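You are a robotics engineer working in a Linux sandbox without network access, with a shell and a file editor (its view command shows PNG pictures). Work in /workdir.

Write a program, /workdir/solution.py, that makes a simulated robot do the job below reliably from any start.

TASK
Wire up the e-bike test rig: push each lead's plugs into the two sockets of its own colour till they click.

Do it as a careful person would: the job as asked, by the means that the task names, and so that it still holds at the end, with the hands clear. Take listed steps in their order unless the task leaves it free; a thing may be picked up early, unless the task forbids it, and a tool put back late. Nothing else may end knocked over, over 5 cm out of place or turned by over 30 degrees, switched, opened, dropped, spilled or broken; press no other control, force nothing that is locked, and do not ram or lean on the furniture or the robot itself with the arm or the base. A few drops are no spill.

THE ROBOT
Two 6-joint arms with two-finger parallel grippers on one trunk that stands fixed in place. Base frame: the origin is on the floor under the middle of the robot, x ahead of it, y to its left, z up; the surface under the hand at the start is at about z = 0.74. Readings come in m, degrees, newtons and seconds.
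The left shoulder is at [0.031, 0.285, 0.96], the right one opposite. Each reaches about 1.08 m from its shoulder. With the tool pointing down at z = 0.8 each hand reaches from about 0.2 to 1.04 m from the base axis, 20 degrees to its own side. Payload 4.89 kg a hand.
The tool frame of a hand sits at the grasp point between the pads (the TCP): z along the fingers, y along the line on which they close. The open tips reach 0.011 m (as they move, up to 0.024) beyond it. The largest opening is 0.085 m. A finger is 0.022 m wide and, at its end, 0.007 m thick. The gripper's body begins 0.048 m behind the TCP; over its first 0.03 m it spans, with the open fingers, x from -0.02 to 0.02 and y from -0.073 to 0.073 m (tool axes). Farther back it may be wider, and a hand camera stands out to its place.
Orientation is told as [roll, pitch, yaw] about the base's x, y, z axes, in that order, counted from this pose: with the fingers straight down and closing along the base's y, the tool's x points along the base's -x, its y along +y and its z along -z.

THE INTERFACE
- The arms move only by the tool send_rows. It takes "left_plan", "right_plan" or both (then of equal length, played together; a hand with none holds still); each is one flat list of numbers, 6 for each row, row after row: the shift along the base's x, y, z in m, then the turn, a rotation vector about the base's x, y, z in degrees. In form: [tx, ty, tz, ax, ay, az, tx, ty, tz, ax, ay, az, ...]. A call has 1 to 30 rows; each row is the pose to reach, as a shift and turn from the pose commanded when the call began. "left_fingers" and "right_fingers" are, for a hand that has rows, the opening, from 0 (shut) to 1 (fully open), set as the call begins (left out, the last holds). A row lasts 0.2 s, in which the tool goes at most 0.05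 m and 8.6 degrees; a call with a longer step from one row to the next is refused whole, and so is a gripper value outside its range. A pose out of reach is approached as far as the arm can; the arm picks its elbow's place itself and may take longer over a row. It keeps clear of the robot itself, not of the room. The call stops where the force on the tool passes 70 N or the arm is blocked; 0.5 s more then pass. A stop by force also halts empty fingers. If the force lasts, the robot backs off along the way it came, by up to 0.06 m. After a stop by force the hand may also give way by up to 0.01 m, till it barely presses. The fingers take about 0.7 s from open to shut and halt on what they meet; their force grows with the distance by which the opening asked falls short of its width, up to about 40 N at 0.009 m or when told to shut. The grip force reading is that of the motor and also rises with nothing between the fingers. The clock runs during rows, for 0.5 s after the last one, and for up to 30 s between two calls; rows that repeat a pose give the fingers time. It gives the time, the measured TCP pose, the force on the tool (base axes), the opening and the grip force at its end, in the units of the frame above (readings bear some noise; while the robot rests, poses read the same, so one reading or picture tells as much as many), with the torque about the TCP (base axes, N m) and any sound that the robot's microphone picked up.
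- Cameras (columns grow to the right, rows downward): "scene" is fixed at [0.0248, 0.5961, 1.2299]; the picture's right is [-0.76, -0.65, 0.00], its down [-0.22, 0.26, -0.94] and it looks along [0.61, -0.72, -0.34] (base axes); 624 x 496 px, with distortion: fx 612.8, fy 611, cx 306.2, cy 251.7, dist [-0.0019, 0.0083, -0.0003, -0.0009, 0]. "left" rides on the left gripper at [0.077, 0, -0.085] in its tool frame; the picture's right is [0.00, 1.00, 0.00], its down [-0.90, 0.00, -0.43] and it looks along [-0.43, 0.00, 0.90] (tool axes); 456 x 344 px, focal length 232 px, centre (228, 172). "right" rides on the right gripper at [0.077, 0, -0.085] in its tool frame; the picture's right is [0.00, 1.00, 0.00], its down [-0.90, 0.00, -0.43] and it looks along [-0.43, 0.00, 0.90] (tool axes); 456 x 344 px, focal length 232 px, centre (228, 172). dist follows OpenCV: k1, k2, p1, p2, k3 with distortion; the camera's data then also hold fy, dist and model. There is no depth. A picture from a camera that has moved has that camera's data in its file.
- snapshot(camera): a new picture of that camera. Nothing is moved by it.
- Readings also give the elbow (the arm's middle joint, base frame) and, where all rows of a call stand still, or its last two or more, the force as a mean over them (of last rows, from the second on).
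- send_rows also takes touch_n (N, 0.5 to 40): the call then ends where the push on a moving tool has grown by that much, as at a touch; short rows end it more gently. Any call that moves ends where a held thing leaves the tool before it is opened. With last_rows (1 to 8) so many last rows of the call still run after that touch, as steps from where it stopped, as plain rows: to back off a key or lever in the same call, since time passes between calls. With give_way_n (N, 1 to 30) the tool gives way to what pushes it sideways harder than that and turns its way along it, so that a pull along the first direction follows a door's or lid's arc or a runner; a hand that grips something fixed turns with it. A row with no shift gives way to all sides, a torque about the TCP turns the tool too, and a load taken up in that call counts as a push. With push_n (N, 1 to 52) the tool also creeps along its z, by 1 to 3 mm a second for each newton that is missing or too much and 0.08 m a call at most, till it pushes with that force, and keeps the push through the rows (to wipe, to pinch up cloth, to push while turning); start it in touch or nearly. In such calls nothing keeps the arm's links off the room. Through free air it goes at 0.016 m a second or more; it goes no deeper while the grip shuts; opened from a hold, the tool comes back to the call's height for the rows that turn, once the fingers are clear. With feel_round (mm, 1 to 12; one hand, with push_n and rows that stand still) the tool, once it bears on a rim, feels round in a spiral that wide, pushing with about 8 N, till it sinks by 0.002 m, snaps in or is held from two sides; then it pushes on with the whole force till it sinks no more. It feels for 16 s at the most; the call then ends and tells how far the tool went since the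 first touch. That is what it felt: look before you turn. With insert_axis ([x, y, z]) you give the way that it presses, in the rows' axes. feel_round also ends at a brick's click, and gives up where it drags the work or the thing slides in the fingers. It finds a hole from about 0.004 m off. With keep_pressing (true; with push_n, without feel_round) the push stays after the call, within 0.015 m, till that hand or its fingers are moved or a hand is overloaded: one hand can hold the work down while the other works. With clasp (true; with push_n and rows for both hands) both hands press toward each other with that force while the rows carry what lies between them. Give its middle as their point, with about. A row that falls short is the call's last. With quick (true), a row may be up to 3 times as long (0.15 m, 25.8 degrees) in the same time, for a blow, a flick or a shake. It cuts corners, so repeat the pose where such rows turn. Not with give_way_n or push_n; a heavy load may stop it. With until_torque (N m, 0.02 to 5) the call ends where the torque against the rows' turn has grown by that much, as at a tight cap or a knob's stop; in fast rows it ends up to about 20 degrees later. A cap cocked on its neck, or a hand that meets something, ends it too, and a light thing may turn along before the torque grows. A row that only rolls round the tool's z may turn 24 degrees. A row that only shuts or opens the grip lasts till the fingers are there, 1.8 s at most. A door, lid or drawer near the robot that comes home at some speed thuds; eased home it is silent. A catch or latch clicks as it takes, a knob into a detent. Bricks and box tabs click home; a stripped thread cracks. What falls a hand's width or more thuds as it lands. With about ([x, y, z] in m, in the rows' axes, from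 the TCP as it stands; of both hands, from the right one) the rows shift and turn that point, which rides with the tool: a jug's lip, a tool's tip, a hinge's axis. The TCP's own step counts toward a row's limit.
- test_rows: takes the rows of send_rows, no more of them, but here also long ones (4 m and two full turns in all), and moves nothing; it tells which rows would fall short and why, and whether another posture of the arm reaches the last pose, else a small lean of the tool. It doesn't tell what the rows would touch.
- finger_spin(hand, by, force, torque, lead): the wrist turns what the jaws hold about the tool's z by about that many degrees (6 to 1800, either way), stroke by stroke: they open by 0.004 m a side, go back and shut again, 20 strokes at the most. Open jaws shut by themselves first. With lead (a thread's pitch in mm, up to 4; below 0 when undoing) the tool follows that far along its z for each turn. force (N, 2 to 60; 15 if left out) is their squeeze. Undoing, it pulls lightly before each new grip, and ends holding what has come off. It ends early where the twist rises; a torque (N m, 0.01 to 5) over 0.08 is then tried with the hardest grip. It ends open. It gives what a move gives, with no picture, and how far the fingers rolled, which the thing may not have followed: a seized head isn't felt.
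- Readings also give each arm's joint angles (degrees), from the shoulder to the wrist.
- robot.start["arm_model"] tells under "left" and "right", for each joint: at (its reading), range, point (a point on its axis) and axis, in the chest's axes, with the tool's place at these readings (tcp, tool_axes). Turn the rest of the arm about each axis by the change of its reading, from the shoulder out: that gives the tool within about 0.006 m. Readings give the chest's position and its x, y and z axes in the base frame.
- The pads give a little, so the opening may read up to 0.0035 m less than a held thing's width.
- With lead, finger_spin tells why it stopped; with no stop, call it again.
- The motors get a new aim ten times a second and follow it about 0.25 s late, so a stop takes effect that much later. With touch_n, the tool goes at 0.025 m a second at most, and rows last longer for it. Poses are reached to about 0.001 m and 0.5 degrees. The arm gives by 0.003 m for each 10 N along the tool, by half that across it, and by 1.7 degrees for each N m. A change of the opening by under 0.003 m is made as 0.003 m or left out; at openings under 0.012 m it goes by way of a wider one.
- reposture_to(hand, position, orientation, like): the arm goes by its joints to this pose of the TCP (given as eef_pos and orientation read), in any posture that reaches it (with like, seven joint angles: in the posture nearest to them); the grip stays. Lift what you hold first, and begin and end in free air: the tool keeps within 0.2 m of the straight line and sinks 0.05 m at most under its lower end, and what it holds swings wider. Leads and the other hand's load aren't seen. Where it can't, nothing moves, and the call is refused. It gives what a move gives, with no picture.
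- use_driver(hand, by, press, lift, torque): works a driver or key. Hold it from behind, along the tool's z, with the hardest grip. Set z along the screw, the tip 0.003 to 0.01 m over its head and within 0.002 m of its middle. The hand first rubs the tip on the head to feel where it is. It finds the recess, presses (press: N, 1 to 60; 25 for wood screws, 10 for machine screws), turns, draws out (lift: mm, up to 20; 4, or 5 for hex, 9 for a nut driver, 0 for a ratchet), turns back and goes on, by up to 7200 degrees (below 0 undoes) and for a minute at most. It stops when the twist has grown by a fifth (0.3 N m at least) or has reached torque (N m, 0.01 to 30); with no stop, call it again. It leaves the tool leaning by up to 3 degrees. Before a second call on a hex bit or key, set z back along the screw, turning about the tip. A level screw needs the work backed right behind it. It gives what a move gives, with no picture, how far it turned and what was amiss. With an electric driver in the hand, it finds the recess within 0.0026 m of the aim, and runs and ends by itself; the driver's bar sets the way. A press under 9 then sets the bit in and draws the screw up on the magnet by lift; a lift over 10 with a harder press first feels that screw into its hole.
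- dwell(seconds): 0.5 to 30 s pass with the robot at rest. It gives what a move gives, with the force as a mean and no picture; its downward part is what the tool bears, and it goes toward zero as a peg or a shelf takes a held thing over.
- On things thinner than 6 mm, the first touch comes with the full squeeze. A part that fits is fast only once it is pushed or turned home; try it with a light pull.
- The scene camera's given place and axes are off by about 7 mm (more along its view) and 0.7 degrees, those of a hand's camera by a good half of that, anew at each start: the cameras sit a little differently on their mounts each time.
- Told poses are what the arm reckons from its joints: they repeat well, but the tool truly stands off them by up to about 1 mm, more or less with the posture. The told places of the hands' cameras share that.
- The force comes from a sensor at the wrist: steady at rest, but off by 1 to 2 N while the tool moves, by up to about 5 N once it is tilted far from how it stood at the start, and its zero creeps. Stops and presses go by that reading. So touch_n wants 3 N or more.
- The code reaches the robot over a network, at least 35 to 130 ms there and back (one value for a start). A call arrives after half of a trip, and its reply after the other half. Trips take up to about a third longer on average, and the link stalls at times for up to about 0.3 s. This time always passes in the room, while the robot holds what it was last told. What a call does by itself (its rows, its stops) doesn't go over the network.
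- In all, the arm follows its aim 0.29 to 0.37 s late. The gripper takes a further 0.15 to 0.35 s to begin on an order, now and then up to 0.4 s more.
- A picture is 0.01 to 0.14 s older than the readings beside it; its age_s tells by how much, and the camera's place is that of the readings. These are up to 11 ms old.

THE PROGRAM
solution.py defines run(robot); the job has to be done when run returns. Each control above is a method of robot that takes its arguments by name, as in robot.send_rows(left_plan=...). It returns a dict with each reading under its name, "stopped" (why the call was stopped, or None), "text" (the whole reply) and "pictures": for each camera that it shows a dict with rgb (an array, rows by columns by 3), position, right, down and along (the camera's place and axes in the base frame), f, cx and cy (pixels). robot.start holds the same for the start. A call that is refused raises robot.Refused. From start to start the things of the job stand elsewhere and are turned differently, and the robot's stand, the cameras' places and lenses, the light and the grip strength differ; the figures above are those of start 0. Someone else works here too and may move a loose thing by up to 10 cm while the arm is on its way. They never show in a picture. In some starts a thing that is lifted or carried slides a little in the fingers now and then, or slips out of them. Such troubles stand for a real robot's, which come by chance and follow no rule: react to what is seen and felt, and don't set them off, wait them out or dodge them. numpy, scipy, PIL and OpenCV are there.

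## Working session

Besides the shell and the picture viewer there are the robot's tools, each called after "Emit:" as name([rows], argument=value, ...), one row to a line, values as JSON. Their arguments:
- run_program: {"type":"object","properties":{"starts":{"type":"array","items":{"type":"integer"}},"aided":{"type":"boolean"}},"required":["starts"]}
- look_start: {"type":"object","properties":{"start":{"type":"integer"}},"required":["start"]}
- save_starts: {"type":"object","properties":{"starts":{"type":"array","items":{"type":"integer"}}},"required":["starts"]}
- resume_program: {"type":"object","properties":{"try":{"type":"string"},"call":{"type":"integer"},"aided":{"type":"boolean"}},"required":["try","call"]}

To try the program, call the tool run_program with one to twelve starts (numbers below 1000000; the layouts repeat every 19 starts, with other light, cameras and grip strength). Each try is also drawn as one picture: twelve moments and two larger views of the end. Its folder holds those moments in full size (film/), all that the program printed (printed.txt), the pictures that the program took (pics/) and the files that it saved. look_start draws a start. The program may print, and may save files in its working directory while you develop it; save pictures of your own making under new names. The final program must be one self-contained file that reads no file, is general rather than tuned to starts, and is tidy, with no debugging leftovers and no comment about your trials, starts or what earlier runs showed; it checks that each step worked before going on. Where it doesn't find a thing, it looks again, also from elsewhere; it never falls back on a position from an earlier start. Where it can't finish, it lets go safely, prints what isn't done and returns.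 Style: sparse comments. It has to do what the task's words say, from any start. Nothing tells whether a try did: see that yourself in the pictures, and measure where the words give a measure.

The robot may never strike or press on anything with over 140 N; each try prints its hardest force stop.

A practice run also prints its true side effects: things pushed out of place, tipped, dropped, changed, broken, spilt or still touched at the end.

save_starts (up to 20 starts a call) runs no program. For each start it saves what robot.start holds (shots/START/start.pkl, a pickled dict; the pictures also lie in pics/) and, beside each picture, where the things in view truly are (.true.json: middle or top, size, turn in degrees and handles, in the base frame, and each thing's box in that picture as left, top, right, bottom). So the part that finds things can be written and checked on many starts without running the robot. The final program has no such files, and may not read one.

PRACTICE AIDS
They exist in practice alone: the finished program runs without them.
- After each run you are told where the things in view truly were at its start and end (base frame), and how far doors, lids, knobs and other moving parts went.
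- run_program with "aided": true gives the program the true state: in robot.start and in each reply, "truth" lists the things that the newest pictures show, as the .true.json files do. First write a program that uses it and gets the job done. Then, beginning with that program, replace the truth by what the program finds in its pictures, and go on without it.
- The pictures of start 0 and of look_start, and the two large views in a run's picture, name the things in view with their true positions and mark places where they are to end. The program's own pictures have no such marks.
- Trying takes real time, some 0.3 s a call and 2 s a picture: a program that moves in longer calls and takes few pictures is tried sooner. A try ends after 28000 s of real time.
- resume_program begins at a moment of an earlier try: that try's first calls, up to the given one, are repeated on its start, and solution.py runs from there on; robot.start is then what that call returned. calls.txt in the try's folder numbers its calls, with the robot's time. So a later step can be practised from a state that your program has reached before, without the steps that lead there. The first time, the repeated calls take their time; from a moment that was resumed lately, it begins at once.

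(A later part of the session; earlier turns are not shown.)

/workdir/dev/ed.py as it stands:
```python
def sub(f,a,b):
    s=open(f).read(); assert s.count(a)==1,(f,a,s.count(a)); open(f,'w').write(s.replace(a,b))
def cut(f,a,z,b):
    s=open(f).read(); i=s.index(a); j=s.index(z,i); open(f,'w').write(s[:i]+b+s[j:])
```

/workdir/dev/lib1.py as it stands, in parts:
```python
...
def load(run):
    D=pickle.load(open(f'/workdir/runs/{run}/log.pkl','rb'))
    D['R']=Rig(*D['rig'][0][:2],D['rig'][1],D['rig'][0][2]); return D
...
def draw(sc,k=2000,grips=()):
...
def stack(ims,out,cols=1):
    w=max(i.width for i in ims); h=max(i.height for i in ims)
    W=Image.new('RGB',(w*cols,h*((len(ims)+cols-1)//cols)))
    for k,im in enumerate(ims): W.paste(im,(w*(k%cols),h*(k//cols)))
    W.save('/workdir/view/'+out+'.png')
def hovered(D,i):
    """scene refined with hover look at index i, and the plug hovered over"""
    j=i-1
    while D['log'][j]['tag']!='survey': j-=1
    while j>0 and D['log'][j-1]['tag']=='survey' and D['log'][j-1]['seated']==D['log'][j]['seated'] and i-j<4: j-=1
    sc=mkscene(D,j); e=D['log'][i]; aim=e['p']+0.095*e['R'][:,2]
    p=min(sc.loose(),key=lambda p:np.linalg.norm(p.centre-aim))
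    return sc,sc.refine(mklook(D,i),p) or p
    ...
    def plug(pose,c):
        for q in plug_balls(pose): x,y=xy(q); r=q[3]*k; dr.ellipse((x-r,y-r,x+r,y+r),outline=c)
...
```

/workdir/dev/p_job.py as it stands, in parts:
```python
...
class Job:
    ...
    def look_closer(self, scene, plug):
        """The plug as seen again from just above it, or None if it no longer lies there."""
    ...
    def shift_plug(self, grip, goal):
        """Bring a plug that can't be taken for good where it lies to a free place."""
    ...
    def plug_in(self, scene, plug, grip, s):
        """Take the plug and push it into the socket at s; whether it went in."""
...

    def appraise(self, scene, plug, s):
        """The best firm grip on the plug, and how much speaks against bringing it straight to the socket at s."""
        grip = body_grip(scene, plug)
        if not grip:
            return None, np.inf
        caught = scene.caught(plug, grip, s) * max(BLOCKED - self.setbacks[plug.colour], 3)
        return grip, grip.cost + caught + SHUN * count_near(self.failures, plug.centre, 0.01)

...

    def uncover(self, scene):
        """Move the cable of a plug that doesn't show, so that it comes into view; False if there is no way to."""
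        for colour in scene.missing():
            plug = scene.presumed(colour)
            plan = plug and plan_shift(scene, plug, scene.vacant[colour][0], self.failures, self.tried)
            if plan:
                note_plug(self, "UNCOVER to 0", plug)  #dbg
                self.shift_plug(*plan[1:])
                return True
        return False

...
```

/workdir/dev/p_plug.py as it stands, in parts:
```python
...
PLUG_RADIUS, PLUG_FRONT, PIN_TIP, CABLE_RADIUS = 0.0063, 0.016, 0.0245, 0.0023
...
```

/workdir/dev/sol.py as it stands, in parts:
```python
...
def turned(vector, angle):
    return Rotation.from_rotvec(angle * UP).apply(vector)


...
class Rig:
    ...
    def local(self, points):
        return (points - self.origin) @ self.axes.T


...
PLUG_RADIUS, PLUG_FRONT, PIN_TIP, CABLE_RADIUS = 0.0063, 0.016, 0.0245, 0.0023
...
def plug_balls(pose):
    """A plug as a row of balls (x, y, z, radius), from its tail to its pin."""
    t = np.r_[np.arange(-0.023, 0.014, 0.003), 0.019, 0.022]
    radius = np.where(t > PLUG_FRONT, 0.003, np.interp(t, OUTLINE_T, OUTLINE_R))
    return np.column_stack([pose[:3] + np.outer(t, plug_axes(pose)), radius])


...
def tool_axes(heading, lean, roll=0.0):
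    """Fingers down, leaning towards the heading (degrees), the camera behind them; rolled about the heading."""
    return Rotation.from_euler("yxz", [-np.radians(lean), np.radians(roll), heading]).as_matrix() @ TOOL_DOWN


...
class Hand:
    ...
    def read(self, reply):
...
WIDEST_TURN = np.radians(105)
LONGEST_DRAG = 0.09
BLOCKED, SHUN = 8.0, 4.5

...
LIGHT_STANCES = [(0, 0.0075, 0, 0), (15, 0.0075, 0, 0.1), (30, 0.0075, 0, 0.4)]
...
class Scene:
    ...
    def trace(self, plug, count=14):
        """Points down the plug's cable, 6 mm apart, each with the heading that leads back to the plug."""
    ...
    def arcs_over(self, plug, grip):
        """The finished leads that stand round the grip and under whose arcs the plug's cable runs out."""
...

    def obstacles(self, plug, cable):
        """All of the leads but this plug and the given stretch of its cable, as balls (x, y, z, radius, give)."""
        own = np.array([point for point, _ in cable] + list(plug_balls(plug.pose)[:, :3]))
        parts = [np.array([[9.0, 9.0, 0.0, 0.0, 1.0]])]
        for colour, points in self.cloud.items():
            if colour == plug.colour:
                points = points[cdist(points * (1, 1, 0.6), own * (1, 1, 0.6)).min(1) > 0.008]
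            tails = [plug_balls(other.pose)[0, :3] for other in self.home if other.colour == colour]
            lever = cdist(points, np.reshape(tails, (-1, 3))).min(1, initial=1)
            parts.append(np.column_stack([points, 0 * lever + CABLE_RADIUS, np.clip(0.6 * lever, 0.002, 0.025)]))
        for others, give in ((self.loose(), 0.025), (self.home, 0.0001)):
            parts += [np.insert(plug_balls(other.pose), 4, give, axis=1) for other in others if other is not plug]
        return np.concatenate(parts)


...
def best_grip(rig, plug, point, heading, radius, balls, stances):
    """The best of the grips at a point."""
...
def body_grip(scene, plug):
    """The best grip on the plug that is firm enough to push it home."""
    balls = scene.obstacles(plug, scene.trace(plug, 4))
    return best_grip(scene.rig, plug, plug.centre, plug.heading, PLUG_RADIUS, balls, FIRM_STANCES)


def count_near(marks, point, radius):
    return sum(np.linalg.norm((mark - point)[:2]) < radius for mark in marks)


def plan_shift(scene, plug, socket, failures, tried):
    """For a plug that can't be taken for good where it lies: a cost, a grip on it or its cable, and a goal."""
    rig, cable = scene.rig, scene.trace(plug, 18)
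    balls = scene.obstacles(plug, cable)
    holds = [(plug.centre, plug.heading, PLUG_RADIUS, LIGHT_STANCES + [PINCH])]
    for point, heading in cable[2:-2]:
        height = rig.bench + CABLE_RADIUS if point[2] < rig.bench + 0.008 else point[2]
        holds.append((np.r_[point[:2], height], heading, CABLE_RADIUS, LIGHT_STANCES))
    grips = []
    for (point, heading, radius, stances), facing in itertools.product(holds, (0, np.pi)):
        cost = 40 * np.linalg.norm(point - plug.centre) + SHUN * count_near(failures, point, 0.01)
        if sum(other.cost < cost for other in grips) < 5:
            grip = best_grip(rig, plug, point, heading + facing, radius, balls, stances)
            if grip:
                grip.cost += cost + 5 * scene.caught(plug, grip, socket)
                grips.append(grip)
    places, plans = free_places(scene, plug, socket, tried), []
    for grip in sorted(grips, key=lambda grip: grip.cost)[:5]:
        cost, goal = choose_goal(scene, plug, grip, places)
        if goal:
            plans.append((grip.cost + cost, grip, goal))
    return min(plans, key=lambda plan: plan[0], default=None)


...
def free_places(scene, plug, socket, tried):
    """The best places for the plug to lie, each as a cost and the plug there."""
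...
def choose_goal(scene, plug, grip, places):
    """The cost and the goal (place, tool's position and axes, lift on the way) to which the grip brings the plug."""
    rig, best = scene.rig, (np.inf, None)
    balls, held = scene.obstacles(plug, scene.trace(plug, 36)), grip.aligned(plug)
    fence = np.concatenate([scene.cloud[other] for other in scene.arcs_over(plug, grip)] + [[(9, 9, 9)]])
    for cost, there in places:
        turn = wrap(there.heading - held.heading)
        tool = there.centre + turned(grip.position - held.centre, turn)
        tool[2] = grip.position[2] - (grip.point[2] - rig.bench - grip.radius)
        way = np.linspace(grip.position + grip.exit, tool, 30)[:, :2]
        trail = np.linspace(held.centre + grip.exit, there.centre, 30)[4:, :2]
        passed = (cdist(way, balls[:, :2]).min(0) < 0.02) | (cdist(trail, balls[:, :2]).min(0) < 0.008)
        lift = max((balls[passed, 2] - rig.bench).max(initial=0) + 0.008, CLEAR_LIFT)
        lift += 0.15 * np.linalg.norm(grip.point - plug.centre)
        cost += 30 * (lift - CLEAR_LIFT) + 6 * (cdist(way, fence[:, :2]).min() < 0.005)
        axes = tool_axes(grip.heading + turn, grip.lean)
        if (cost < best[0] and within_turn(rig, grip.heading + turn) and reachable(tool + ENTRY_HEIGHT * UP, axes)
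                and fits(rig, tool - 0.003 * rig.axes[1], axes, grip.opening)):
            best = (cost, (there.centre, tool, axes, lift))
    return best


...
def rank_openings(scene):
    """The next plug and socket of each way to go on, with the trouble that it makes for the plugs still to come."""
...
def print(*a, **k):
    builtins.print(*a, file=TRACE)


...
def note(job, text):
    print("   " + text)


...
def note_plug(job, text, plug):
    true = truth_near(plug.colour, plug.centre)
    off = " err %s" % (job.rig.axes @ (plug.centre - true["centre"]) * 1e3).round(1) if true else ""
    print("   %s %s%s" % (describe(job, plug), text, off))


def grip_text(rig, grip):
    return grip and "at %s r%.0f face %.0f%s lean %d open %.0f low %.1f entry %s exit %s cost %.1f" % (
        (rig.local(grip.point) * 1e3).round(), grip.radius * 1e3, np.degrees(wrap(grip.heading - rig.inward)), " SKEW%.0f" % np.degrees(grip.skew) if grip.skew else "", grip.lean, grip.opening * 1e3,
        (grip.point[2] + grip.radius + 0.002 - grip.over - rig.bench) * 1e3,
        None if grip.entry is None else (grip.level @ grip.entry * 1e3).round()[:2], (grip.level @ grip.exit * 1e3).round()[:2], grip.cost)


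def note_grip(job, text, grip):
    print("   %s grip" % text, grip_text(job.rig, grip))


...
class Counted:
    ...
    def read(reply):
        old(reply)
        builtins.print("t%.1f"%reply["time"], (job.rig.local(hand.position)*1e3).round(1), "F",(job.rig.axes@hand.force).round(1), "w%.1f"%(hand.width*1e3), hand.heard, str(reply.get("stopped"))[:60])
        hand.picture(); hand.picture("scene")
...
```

```bash
cd /workdir/dev && python build.py >/dev/null && cp sol.py sol_old.py && python - <<'E'
from ed import *
f='p_plan.py'
sub(f,"LONGEST_DRAG = 0.09\n","LONGEST_DRAG, TAUT_LENGTH = 0.09, 0.265\n")
sub(f,'''    def obstacles(self, plug, cable):''','''    def tails(self, colour):
        """Where this lead's cable leaves those of its plugs that are in."""
        return np.reshape([plug_balls(plug.pose)[0, :3] for plug in self.home if plug.colour == colour], (-1, 3))

    def obstacles(self, plug, cable):''')
sub(f,'''            tails = [plug_balls(other.pose)[0, :3] for other in self.home if other.colour == colour]
            lever = cdist(points, np.reshape(tails, (-1, 3))).min(1, initial=1)
''','''            lever = cdist(points, self.tails(colour)).min(1, initial=1)
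''')
sub(f,"rig, cable = scene.rig, scene.trace(plug, 18)","rig, cable = scene.rig, scene.trace(plug, 24)")
sub(f,'''    fence = np.concatenate([scene.cloud[other] for other in scene.arcs_over(plug, grip)] + [[(9, 9, 9)]])
''','''    arcs = scene.arcs_over(plug, grip)
    fence = np.concatenate([scene.cloud[other] for other in arcs] + [[(9, 9, 9)]])
    tethers = [(scene.tails(other), TAUT_LENGTH) for other in arcs]
    tethers.append((scene.tails(plug.colour), TAUT_LENGTH + PIN_TIP - np.linalg.norm(grip.point - plug.centre)))
''')
sub(f,'''        axes = tool_axes(grip.heading + turn, grip.lean)
        if (cost''','''        ends = [grip.point + grip.exit, tool + turned(grip.point - grip.position, turn)]
        cost += 500 * sum(max(cdist(ends, tails).sum(1).max() - length, 0) for tails, length in tethers)
        axes = tool_axes(grip.heading + turn, grip.lean)
        if (cost''')
E
python build.py && cat > t_cmp.py <<'E'
from lib1 import *
import sol, sol_old
from multiprocessing import Pool
def one(a):
    run,i,tg,res=a; D=load(run); sc,p=hovered(D,i); out=f'{run}:{i} {p.colour} {res}'
    r=[]
    for m in (sol_old,sol):
        t=time.time(); pl=m.plan_shift(sc,p,tg,[],[])
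        r.append(pl and '%.1f grip %s exit %s -> %s'%(pl[0],(sc.rig.local(pl[1].point)*1e3).round()[:2],(pl[1].level@pl[1].exit*1e3).round()[:2],(sc.rig.local(pl[2][0])*1e3).round()[:2]))
    return out+(' same '+str(r[0]) if r[0]==r[1] else '\n    old %s\n    new %s'%tuple(r))+' %.1fs'%(time.time()-t)
J=[]
for f in sorted(glob.glob('/workdir/runs/015*/trace.txt')+glob.glob('/workdir/runs/020*/trace.txt')):
    for b in open(f).read().split('\n#')[1:]:
        if 'shift to' in b and 'MISS' not in b: J.append((f.split('/')[-2],int(b.split()[0])+4,float(re.search(r' to (-?\d+)',b).group(1))/1e3,'FAILED' if 'failed' in b else 'NOT TAKEN' if 'not taken' in b else ''))
with Pool(6) as P:
    for l in P.imap(one,J): print(l)
E
nproc; OMP_NUM_THREADS=1 python t_cmp.py
```

```text
1510 lines
2
015_start19:52 blue  same 8.8 grip [ 61. 162.] exit [-80. -50.] -> [-19. 117.] 16.6s
015_start19:70 blue  same 3.1 grip [-42.  91.] exit [-40.   0.] -> [-44. 100.] 4.0s
015_start19:88 purple  same 5.4 grip [213.  51.] exit [-0.  0.] -> [188.  74.] 14.9s
015_start19:94 purple 
    old 4.7 grip [208.  42.] exit [-0.  0.] -> [198.  81.]
    new 4.7 grip [208.  42.] exit [-0.  0.] -> [188.  74.] 11.3s
015_start19:100 purple  same 5.0 grip [214.  43.] exit [-0.  0.] -> [188.  74.] 13.3s
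015_start20:52 purple  same 5.2 grip [-52. 151.] exit [-0.  0.] -> [ 44. 139.] 3.6s
015_start20:70 green  same 9.0 grip [-22. 152.] exit [-60. -20.] -> [ 33. 108.] 39.8s
015_start22:64 blue  same 8.6 grip [ 40. 162.] exit [-70.  20.] -> [-27. 106.] 30.0s
015_start26:64 green  same 6.4 grip [-19. 147.] exit [-0. 50.] -> [ 37. 102.] 14.0s
015_start28:46 green  same 6.3 grip [-24. 109.] exit [-0.  0.] -> [110. 180.] 6.9s
015_start30:64 green  same 9.2 grip [-90. 134.] exit [-20.  40.] -> [  8. 145.] 19.9s
015_start32:64 blue  same 7.9 grip [ 41. 149.] exit [-10. -50.] -> [-23. 105.] 31.5s
015_start33:64 blue NOT TAKEN same 6.2 grip [ 64. 163.] exit [-20. -50.] -> [-26. 106.] 16.2s
015_start33:70 blue  same 6.5 grip [ 63. 163.] exit [-20. -50.] -> [-27. 105.] 14.0s
015_start34:64 white  same 3.4 grip [-153.  140.] exit [-0.  0.] -> [-246.  154.] 2.8s
015_start34:76 white  same 7.9 grip [-258.  112.] exit [ -0. -30.] -> [-280.  120.] 16.8s
015_start35:64 blue  same 5.3 grip [ 44. 163.] exit [ -0. -40.] -> [-28. 116.] 7.0s
015_start36:46 green  same 8.4 grip [10. 93.] exit [-80.  30.] -> [ 74. 160.] 10.1s
015_start37:52 green 
    old 11.6 grip [-74.  85.] exit [-0.  0.] -> [-26.  49.]
    new 10.2 grip [-87. 162.] exit [-0.  0.] -> [-26.  49.] 18.5s
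015_start37:70 green 
    old 8.1 grip [-77. 158.] exit [-0.  0.] -> [ 25. 126.]
    new 8.1 grip [-80. 163.] exit [-0.  0.] -> [ 25. 126.] 20.5s
020_start39:52 purple  same 5.2 grip [-51. 152.] exit [-0.  0.] -> [ 44. 138.] 3.3s
020_start39:70 green 
    old 9.5 grip [-21. 152.] exit [-70. -30.] -> [ 34. 108.]
    new 9.1 grip [-22. 146.] exit [-70.  50.] -> [ 34. 108.] 43.4s
020_start40:64 green  same 7.0 grip [-28. 156.] exit [-50.  50.] -> [ 35. 100.] 23.8s
020_start41:64 blue  same 8.8 grip [ 40. 162.] exit [-80.  20.] -> [-26. 107.] 35.0s
020_start42:52 green  same 6.3 grip [-92. 160.] exit [-0. 10.] -> [ -4. 149.] 15.3s
020_start42:64 white FAILED
    old 7.7 grip [-200.  158.] exit [-60.  30.] -> [-170.  160.]
    new 7.2 grip [-191.  150.] exit [-50.  20.] -> [-170.  160.] 29.7s
020_start43:64 blue 
    old 9.1 grip [ 86. 153.] exit [ -0. -10.] -> [-37. 106.]
    new 8.3 grip [ 90. 158.] exit [ -0. -10.] -> [-37. 106.] 33.5s
020_start44:64 green  same 4.9 grip [-11. 138.] exit [-20.  30.] -> [ 39. 103.] 6.6s
020_start45:64 green  same 6.4 grip [-19. 148.] exit [-0. 50.] -> [ 37. 103.] 15.6s
020_start46:64 blue  same 4.2 grip [ 28. 151.] exit [-40. -30.] -> [-25. 119.] 3.2s
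020_start48:64 green  same 3.7 grip [-60. 169.] exit [-10.  30.] -> [  9. 132.] 6.4s
020_start49:63 blue  same 4.9 grip [-42. 130.] exit [-0.  0.] -> [ 10. 140.] 6.1s
020_start49:75 green FAILED
    old 18.8 grip [-46. 112.] exit [-30.   0.] -> [ 10. 132.]
    new 44.3 grip [-68. 120.] exit [-0.  0.] -> [ 24. 126.] 13.1s
020_start49:81 green 
    old 8.1 grip [-149.  151.] exit [-0. 40.] -> [ -8. 164.]
    new 7.9 grip [-155.  151.] exit [10. 40.] -> [ -8. 164.] 12.8s
020_start49:87 green  same 6.4 grip [-110.  160.] exit [-0. 20.] -> [-15. 174.] 13.7s
020_start50:40 blue  same 8.6 grip [84. 43.] exit [-0.  0.] -> [56. 60.] 11.1s
020_start50:64 blue NOT TAKEN same 8.5 grip [61. 54.] exit [-0. 10.] -> [-40. 120.] 5.2s
```

```bash
cd /workdir/dev && cat > t_gl.py <<'E'
from lib1 import *
run,i=sys.argv[1].split(':'); D=load(run); sc,p=hovered(D,int(i)); rig=sc.rig; tg=float(sys.argv[2])
for plug in sc.plugs[p.colour]:
    cable=sc.trace(plug,30); balls=sc.obstacles(plug,cable); places=free_places(sc,plug,tg,[]); print('plug',(rig.local(plug.centre)*1e3).round(),len(cable))
    for point,heading in cable[2:-2:2]:
        height = rig.bench + CABLE_RADIUS if point[2] < rig.bench + 0.008 else point[2]
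        for f in (0,np.pi):
            g=best_grip(rig,plug,np.r_[point[:2],height],heading+f,CABLE_RADIUS,balls,LIGHT_STANCES)
            if g:
                c,goal=choose_goal(sc,plug,g,places)
                print('  ',grip_text(rig,g),sc.arcs_over(plug,g),'goal %.1f'%c,goal and (rig.local(goal[0])*1e3).round())
stack([draw(sc)],'a')
E
python t_gl.py 020_start49:75 0.15
```

```text
plug [-8. 83.  9.] 23
   at [-47.  99.  15.] r2 face 70 lean 15 open 11 low 7.7 entry [4. 4.] exit [-20.   0.] cost 2.9 ['blue'] goal 10.7 [ 27. 122.   6.]
   at [-47.  99.  15.] r2 face -87 SKEW23 lean 15 open 21 low 7.7 entry None exit [-0.  0.] cost 13.4 ['blue'] goal 10.7 [ 27. 122.   6.]
   at [-58. 102.  18.] r2 face 72 lean 15 open 11 low 10.7 entry [8. 8.] exit [-20.   0.] cost 3.2 ['blue'] goal 9.5 [ 44. 125.   6.]
   at [-58. 102.  18.] r2 face -85 SKEW23 lean 0 open 21 low 10.7 entry [-8. -4.] exit [-0.  0.] cost 5.6 ['blue'] goal 9.5 [ 44. 125.   6.]
   at [-70. 105.  21.] r2 face 74 lean 30 open 11 low 14.0 entry None exit [-20.  10.] cost 13.0 ['blue'] goal 3.9 [ 31. 131.   6.]
   at [-70. 105.  21.] r2 face -83 SKEW23 lean 30 open 21 low 14.0 entry None exit [-0.  0.] cost 16.1 ['blue'] goal 9.5 [ 44. 125.   6.]
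   at [-82. 107.  24.] r2 face 78 lean 30 open 17 low 16.1 entry None exit [-0.  0.] cost 14.5 ['blue'] goal 3.3 [ 49. 134.   6.]
   at [-82. 107.  24.] r2 face -102 lean 0 open 11 low 16.1 entry None exit [-30. -50.] cost 14.5 ['blue'] goal 11.7 [ 53. 143.   6.]
   at [-94. 109.  26.] r2 face 58 SKEW-23 lean 15 open 21 low 18.8 entry None exit [10. 10.] cost 11.8 ['blue'] goal 3.8 [ 44. 125.   6.]
   at [-94. 109.  26.] r2 face -99 lean 0 open 17 low 18.8 entry None exit [-50. -50.] cost 12.7 ['blue'] goal 18.1 [ 25. 156.   6.]
   at [-106.  109.   27.] r2 face 85 lean 0 open 11 low 19.6 entry [12. -0.] exit [10.  0.] cost 16.3 ['blue'] goal 5.1 [ 27. 122.   6.]
   at [-106.  109.   27.] r2 face -95 lean 15 open 11 low 19.6 entry None exit [-50.  20.] cost 14.2 ['blue'] goal 3.2 [ 25. 156.   6.]
   at [-118.  110.   26.] r2 face 86 lean 0 open 17 low 18.3 entry [-20.  16.] exit [-10.  10.] cost 6.0 [] goal 2.9 [ 13. 128.   6.]
   at [-118.  110.   26.] r2 face -94 lean 0 open 17 low 18.3 entry [ 20. -16.] exit [ 10. -10.] cost 6.0 [] goal 2.9 [ 13. 128.   6.]
   at [-130.  112.   28.] r2 face 81 lean 15 open 11 low 20.3 entry None exit [-0.  0.] cost 13.5 [] goal 2.9 [ 13. 128.   6.]
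   at [-130.  112.   28.] r2 face -99 lean 0 open 11 low 20.3 entry [12. -8.] exit [10.  0.] cost 15.1 [] goal 3.1 [ 21. 146.   6.]
   at [-141.  116.   26.] r2 face 76 lean 0 open 17 low 18.8 entry None exit [-0.  0.] cost 2.2 [] goal 3.0 [ 13. 128.   6.]
   at [-141.  116.   26.] r2 face -104 lean 0 open 17 low 18.8 entry None exit [-0.  0.] cost 2.2 [] goal 3.3 [ 25. 156.   6.]
   at [-152.  122.   24.] r2 face 64 lean 0 open 11 low 16.6 entry None exit [-70.  50.] cost 1.7 [] goal 2.2 [ 13. 128.   6.]
   at [-152.  122.   24.] r2 face -93 SKEW23 lean 15 open 21 low 16.6 entry None exit [ 10. -30.] cost 2.1 [] goal 3.4 [ 25. 156.   6.]
plug [-6. 96.  6.] 16
   at [-46. 112.   2.] r2 face 70 lean 15 open 17 low 0.6 entry [-20.   8.] exit [-30.   0.] cost 3.7 ['blue', 'white'] goal 45.1 [ 24. 126.   6.]
   at [-46. 112.   2.] r2 face -87 SKEW23 lean 0 open 21 low 0.6 entry [ 12. -12.] exit [ 10. -10.] cost 7.7 ['blue', 'white'] goal 45.0 [ 24. 126.   6.]
   at [-57. 115.   2.] r2 face 72 lean 15 open 11 low 0.6 entry [-8.  8.] exit [-30.   0.] cost 3.9 ['blue', 'white'] goal 37.0 [ 24. 126.   6.]
   at [-57. 115.   2.] r2 face -85 SKEW23 lean 0 open 21 low 0.6 entry [ 12. -12.] exit [ 10. -10.] cost 7.2 ['blue', 'white'] goal 36.9 [ 24. 126.   6.]
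   at [-68. 120.   2.] r2 face 68 lean 0 open 11 low 0.6 entry [-4.  4.] exit [-0.  0.] cost 4.3 ['blue', 'white'] goal 32.4 [ 24. 126.   6.]
   at [-68. 120.   2.] r2 face -89 SKEW23 lean 0 open 21 low 0.6 entry [ 4. -8.] exit [ -0. -10.] cost 6.5 ['blue', 'white'] goal 32.2 [ 24. 126.   6.]
   at [-79. 125.   2.] r2 face 68 lean 0 open 11 low 0.6 entry [8. 4.] exit [-0.  0.] cost 4.4 ['blue', 'white'] goal 22.7 [ 24. 126.   6.]
   at [-79. 125.   2.] r2 face -90 SKEW23 lean 0 open 21 low 0.6 entry [-8. -4.] exit [-0.  0.] cost 6.0 ['blue', 'white'] goal 22.6 [ 24. 126.   6.]
   at [-90. 129.   2.] r2 face 67 lean 15 open 11 low 0.6 entry [-20.  20.] exit [-20.  40.] cost 4.0 ['white'] goal 38.2 [ -5. 172.   6.]
   at [-90. 129.   2.] r2 face -90 SKEW23 lean 0 open 21 low 0.6 entry [-20.   4.] exit [-10.   0.] cost 7.1 ['blue', 'white'] goal 18.9 [ 38. 120.   6.]
   at [-102.  134.    2.] r2 face 69 lean 0 open 11 low 0.6 entry [-16.  20.] exit [-10.  40.] cost 3.9 ['white'] goal 38.2 [ -5. 172.   6.]
   at [-102.  134.    2.] r2 face -89 SKEW23 lean 15 open 21 low 0.6 entry [ 24. -20.] exit [ 20. -30.] cost 6.3 ['white'] goal 26.3 [ 23. 160.   6.]
```

View /workdir/view/a.png

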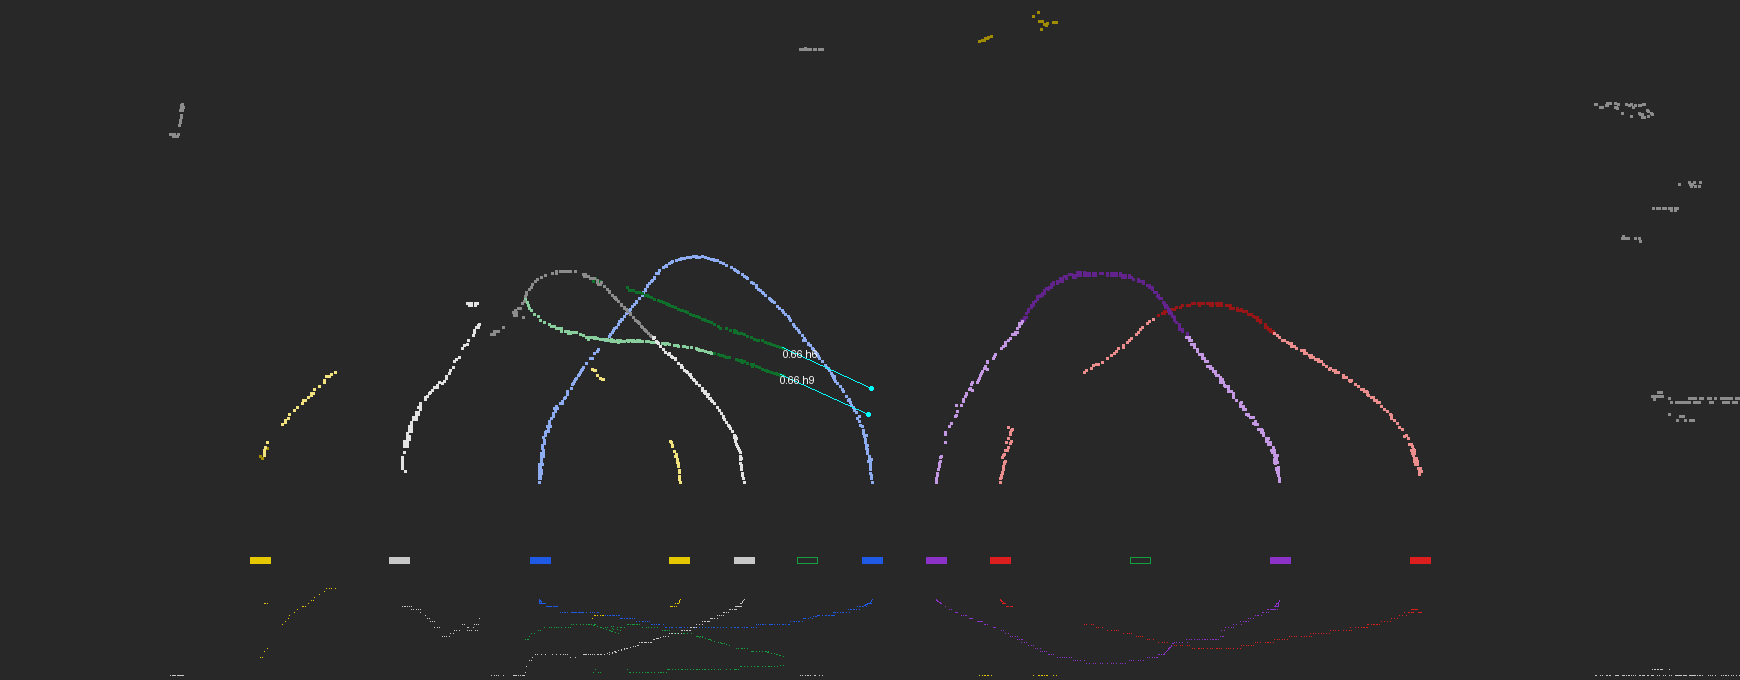

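```bash
cd /workdir/dev && python - <<'E'
from ed import *
f='p_job.py'
cut(f,"    def appraise(","    def uncover(",'''    def mishaps(self, plug):
        return count_near(self.failures, plug.centre, 0.01)

    def appraise(self, scene, plug, s):
        """The best firm grip on the plug, and how much speaks against bringing it straight to the socket at s."""
        grip = body_grip(scene, plug)
        if not grip:
            return None, np.inf
        caught = scene.caught(plug, grip, s) * max(BLOCKED - self.setbacks[plug.colour], 3)
        return grip, grip.cost + caught + SHUN * self.mishaps(plug)

    def advance(self, scene):
        """Plug in the plug that makes the least trouble, or shift it to where it can be taken, or put it off."""
        options = [(trouble + self.setbacks[plug.colour]
                    + 0.6 * min(self.appraise(scene, plug, s)[1], BLOCKED * (1 + 2 * self.mishaps(plug))), s, plug)
                   for trouble, plug, s in rank_openings(scene)]
        _, s, rough = min(options, key=lambda option: option[0])
        plug = self.look_closer(scene, rough)
        note_plug(self, ("" if plug else "GONE ") + "to %.0f [%s]" % (s * 1e3, " ".join("%s%.0f" % (p.colour[0], c) for c, _, p in options)), plug or rough)  #dbg
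        if plug:
            grip, effort = self.appraise(scene, plug, s)
            plan = plan_shift(scene, plug, s, self.failures, self.tried) if effort > BLOCKED / 2 else None
            shifting = plan and plan[0] < 2 * effort - 6
            note_grip(self, "body %.1f %s%s" % (effort, grip and "".join(c[0] for c in scene.arcs_over(plug, grip)), " plan %.1f" % plan[0] if plan else ""), grip)  #dbg
            if (plan[0] if shifting else effort) > 2 * BLOCKED * (1 + self.mishaps(plug)):
                note(self, "put off (fail)")  #dbg
                self.failures.append(plug.centre)
            elif shifting:
                self.shift_plug(*plan[1:])
            elif self.plug_in(scene, plug, grip, s):
                return
        self.setbacks[rough.colour] += 1

''')
E
python build.py
```

```text
1518 lines
```

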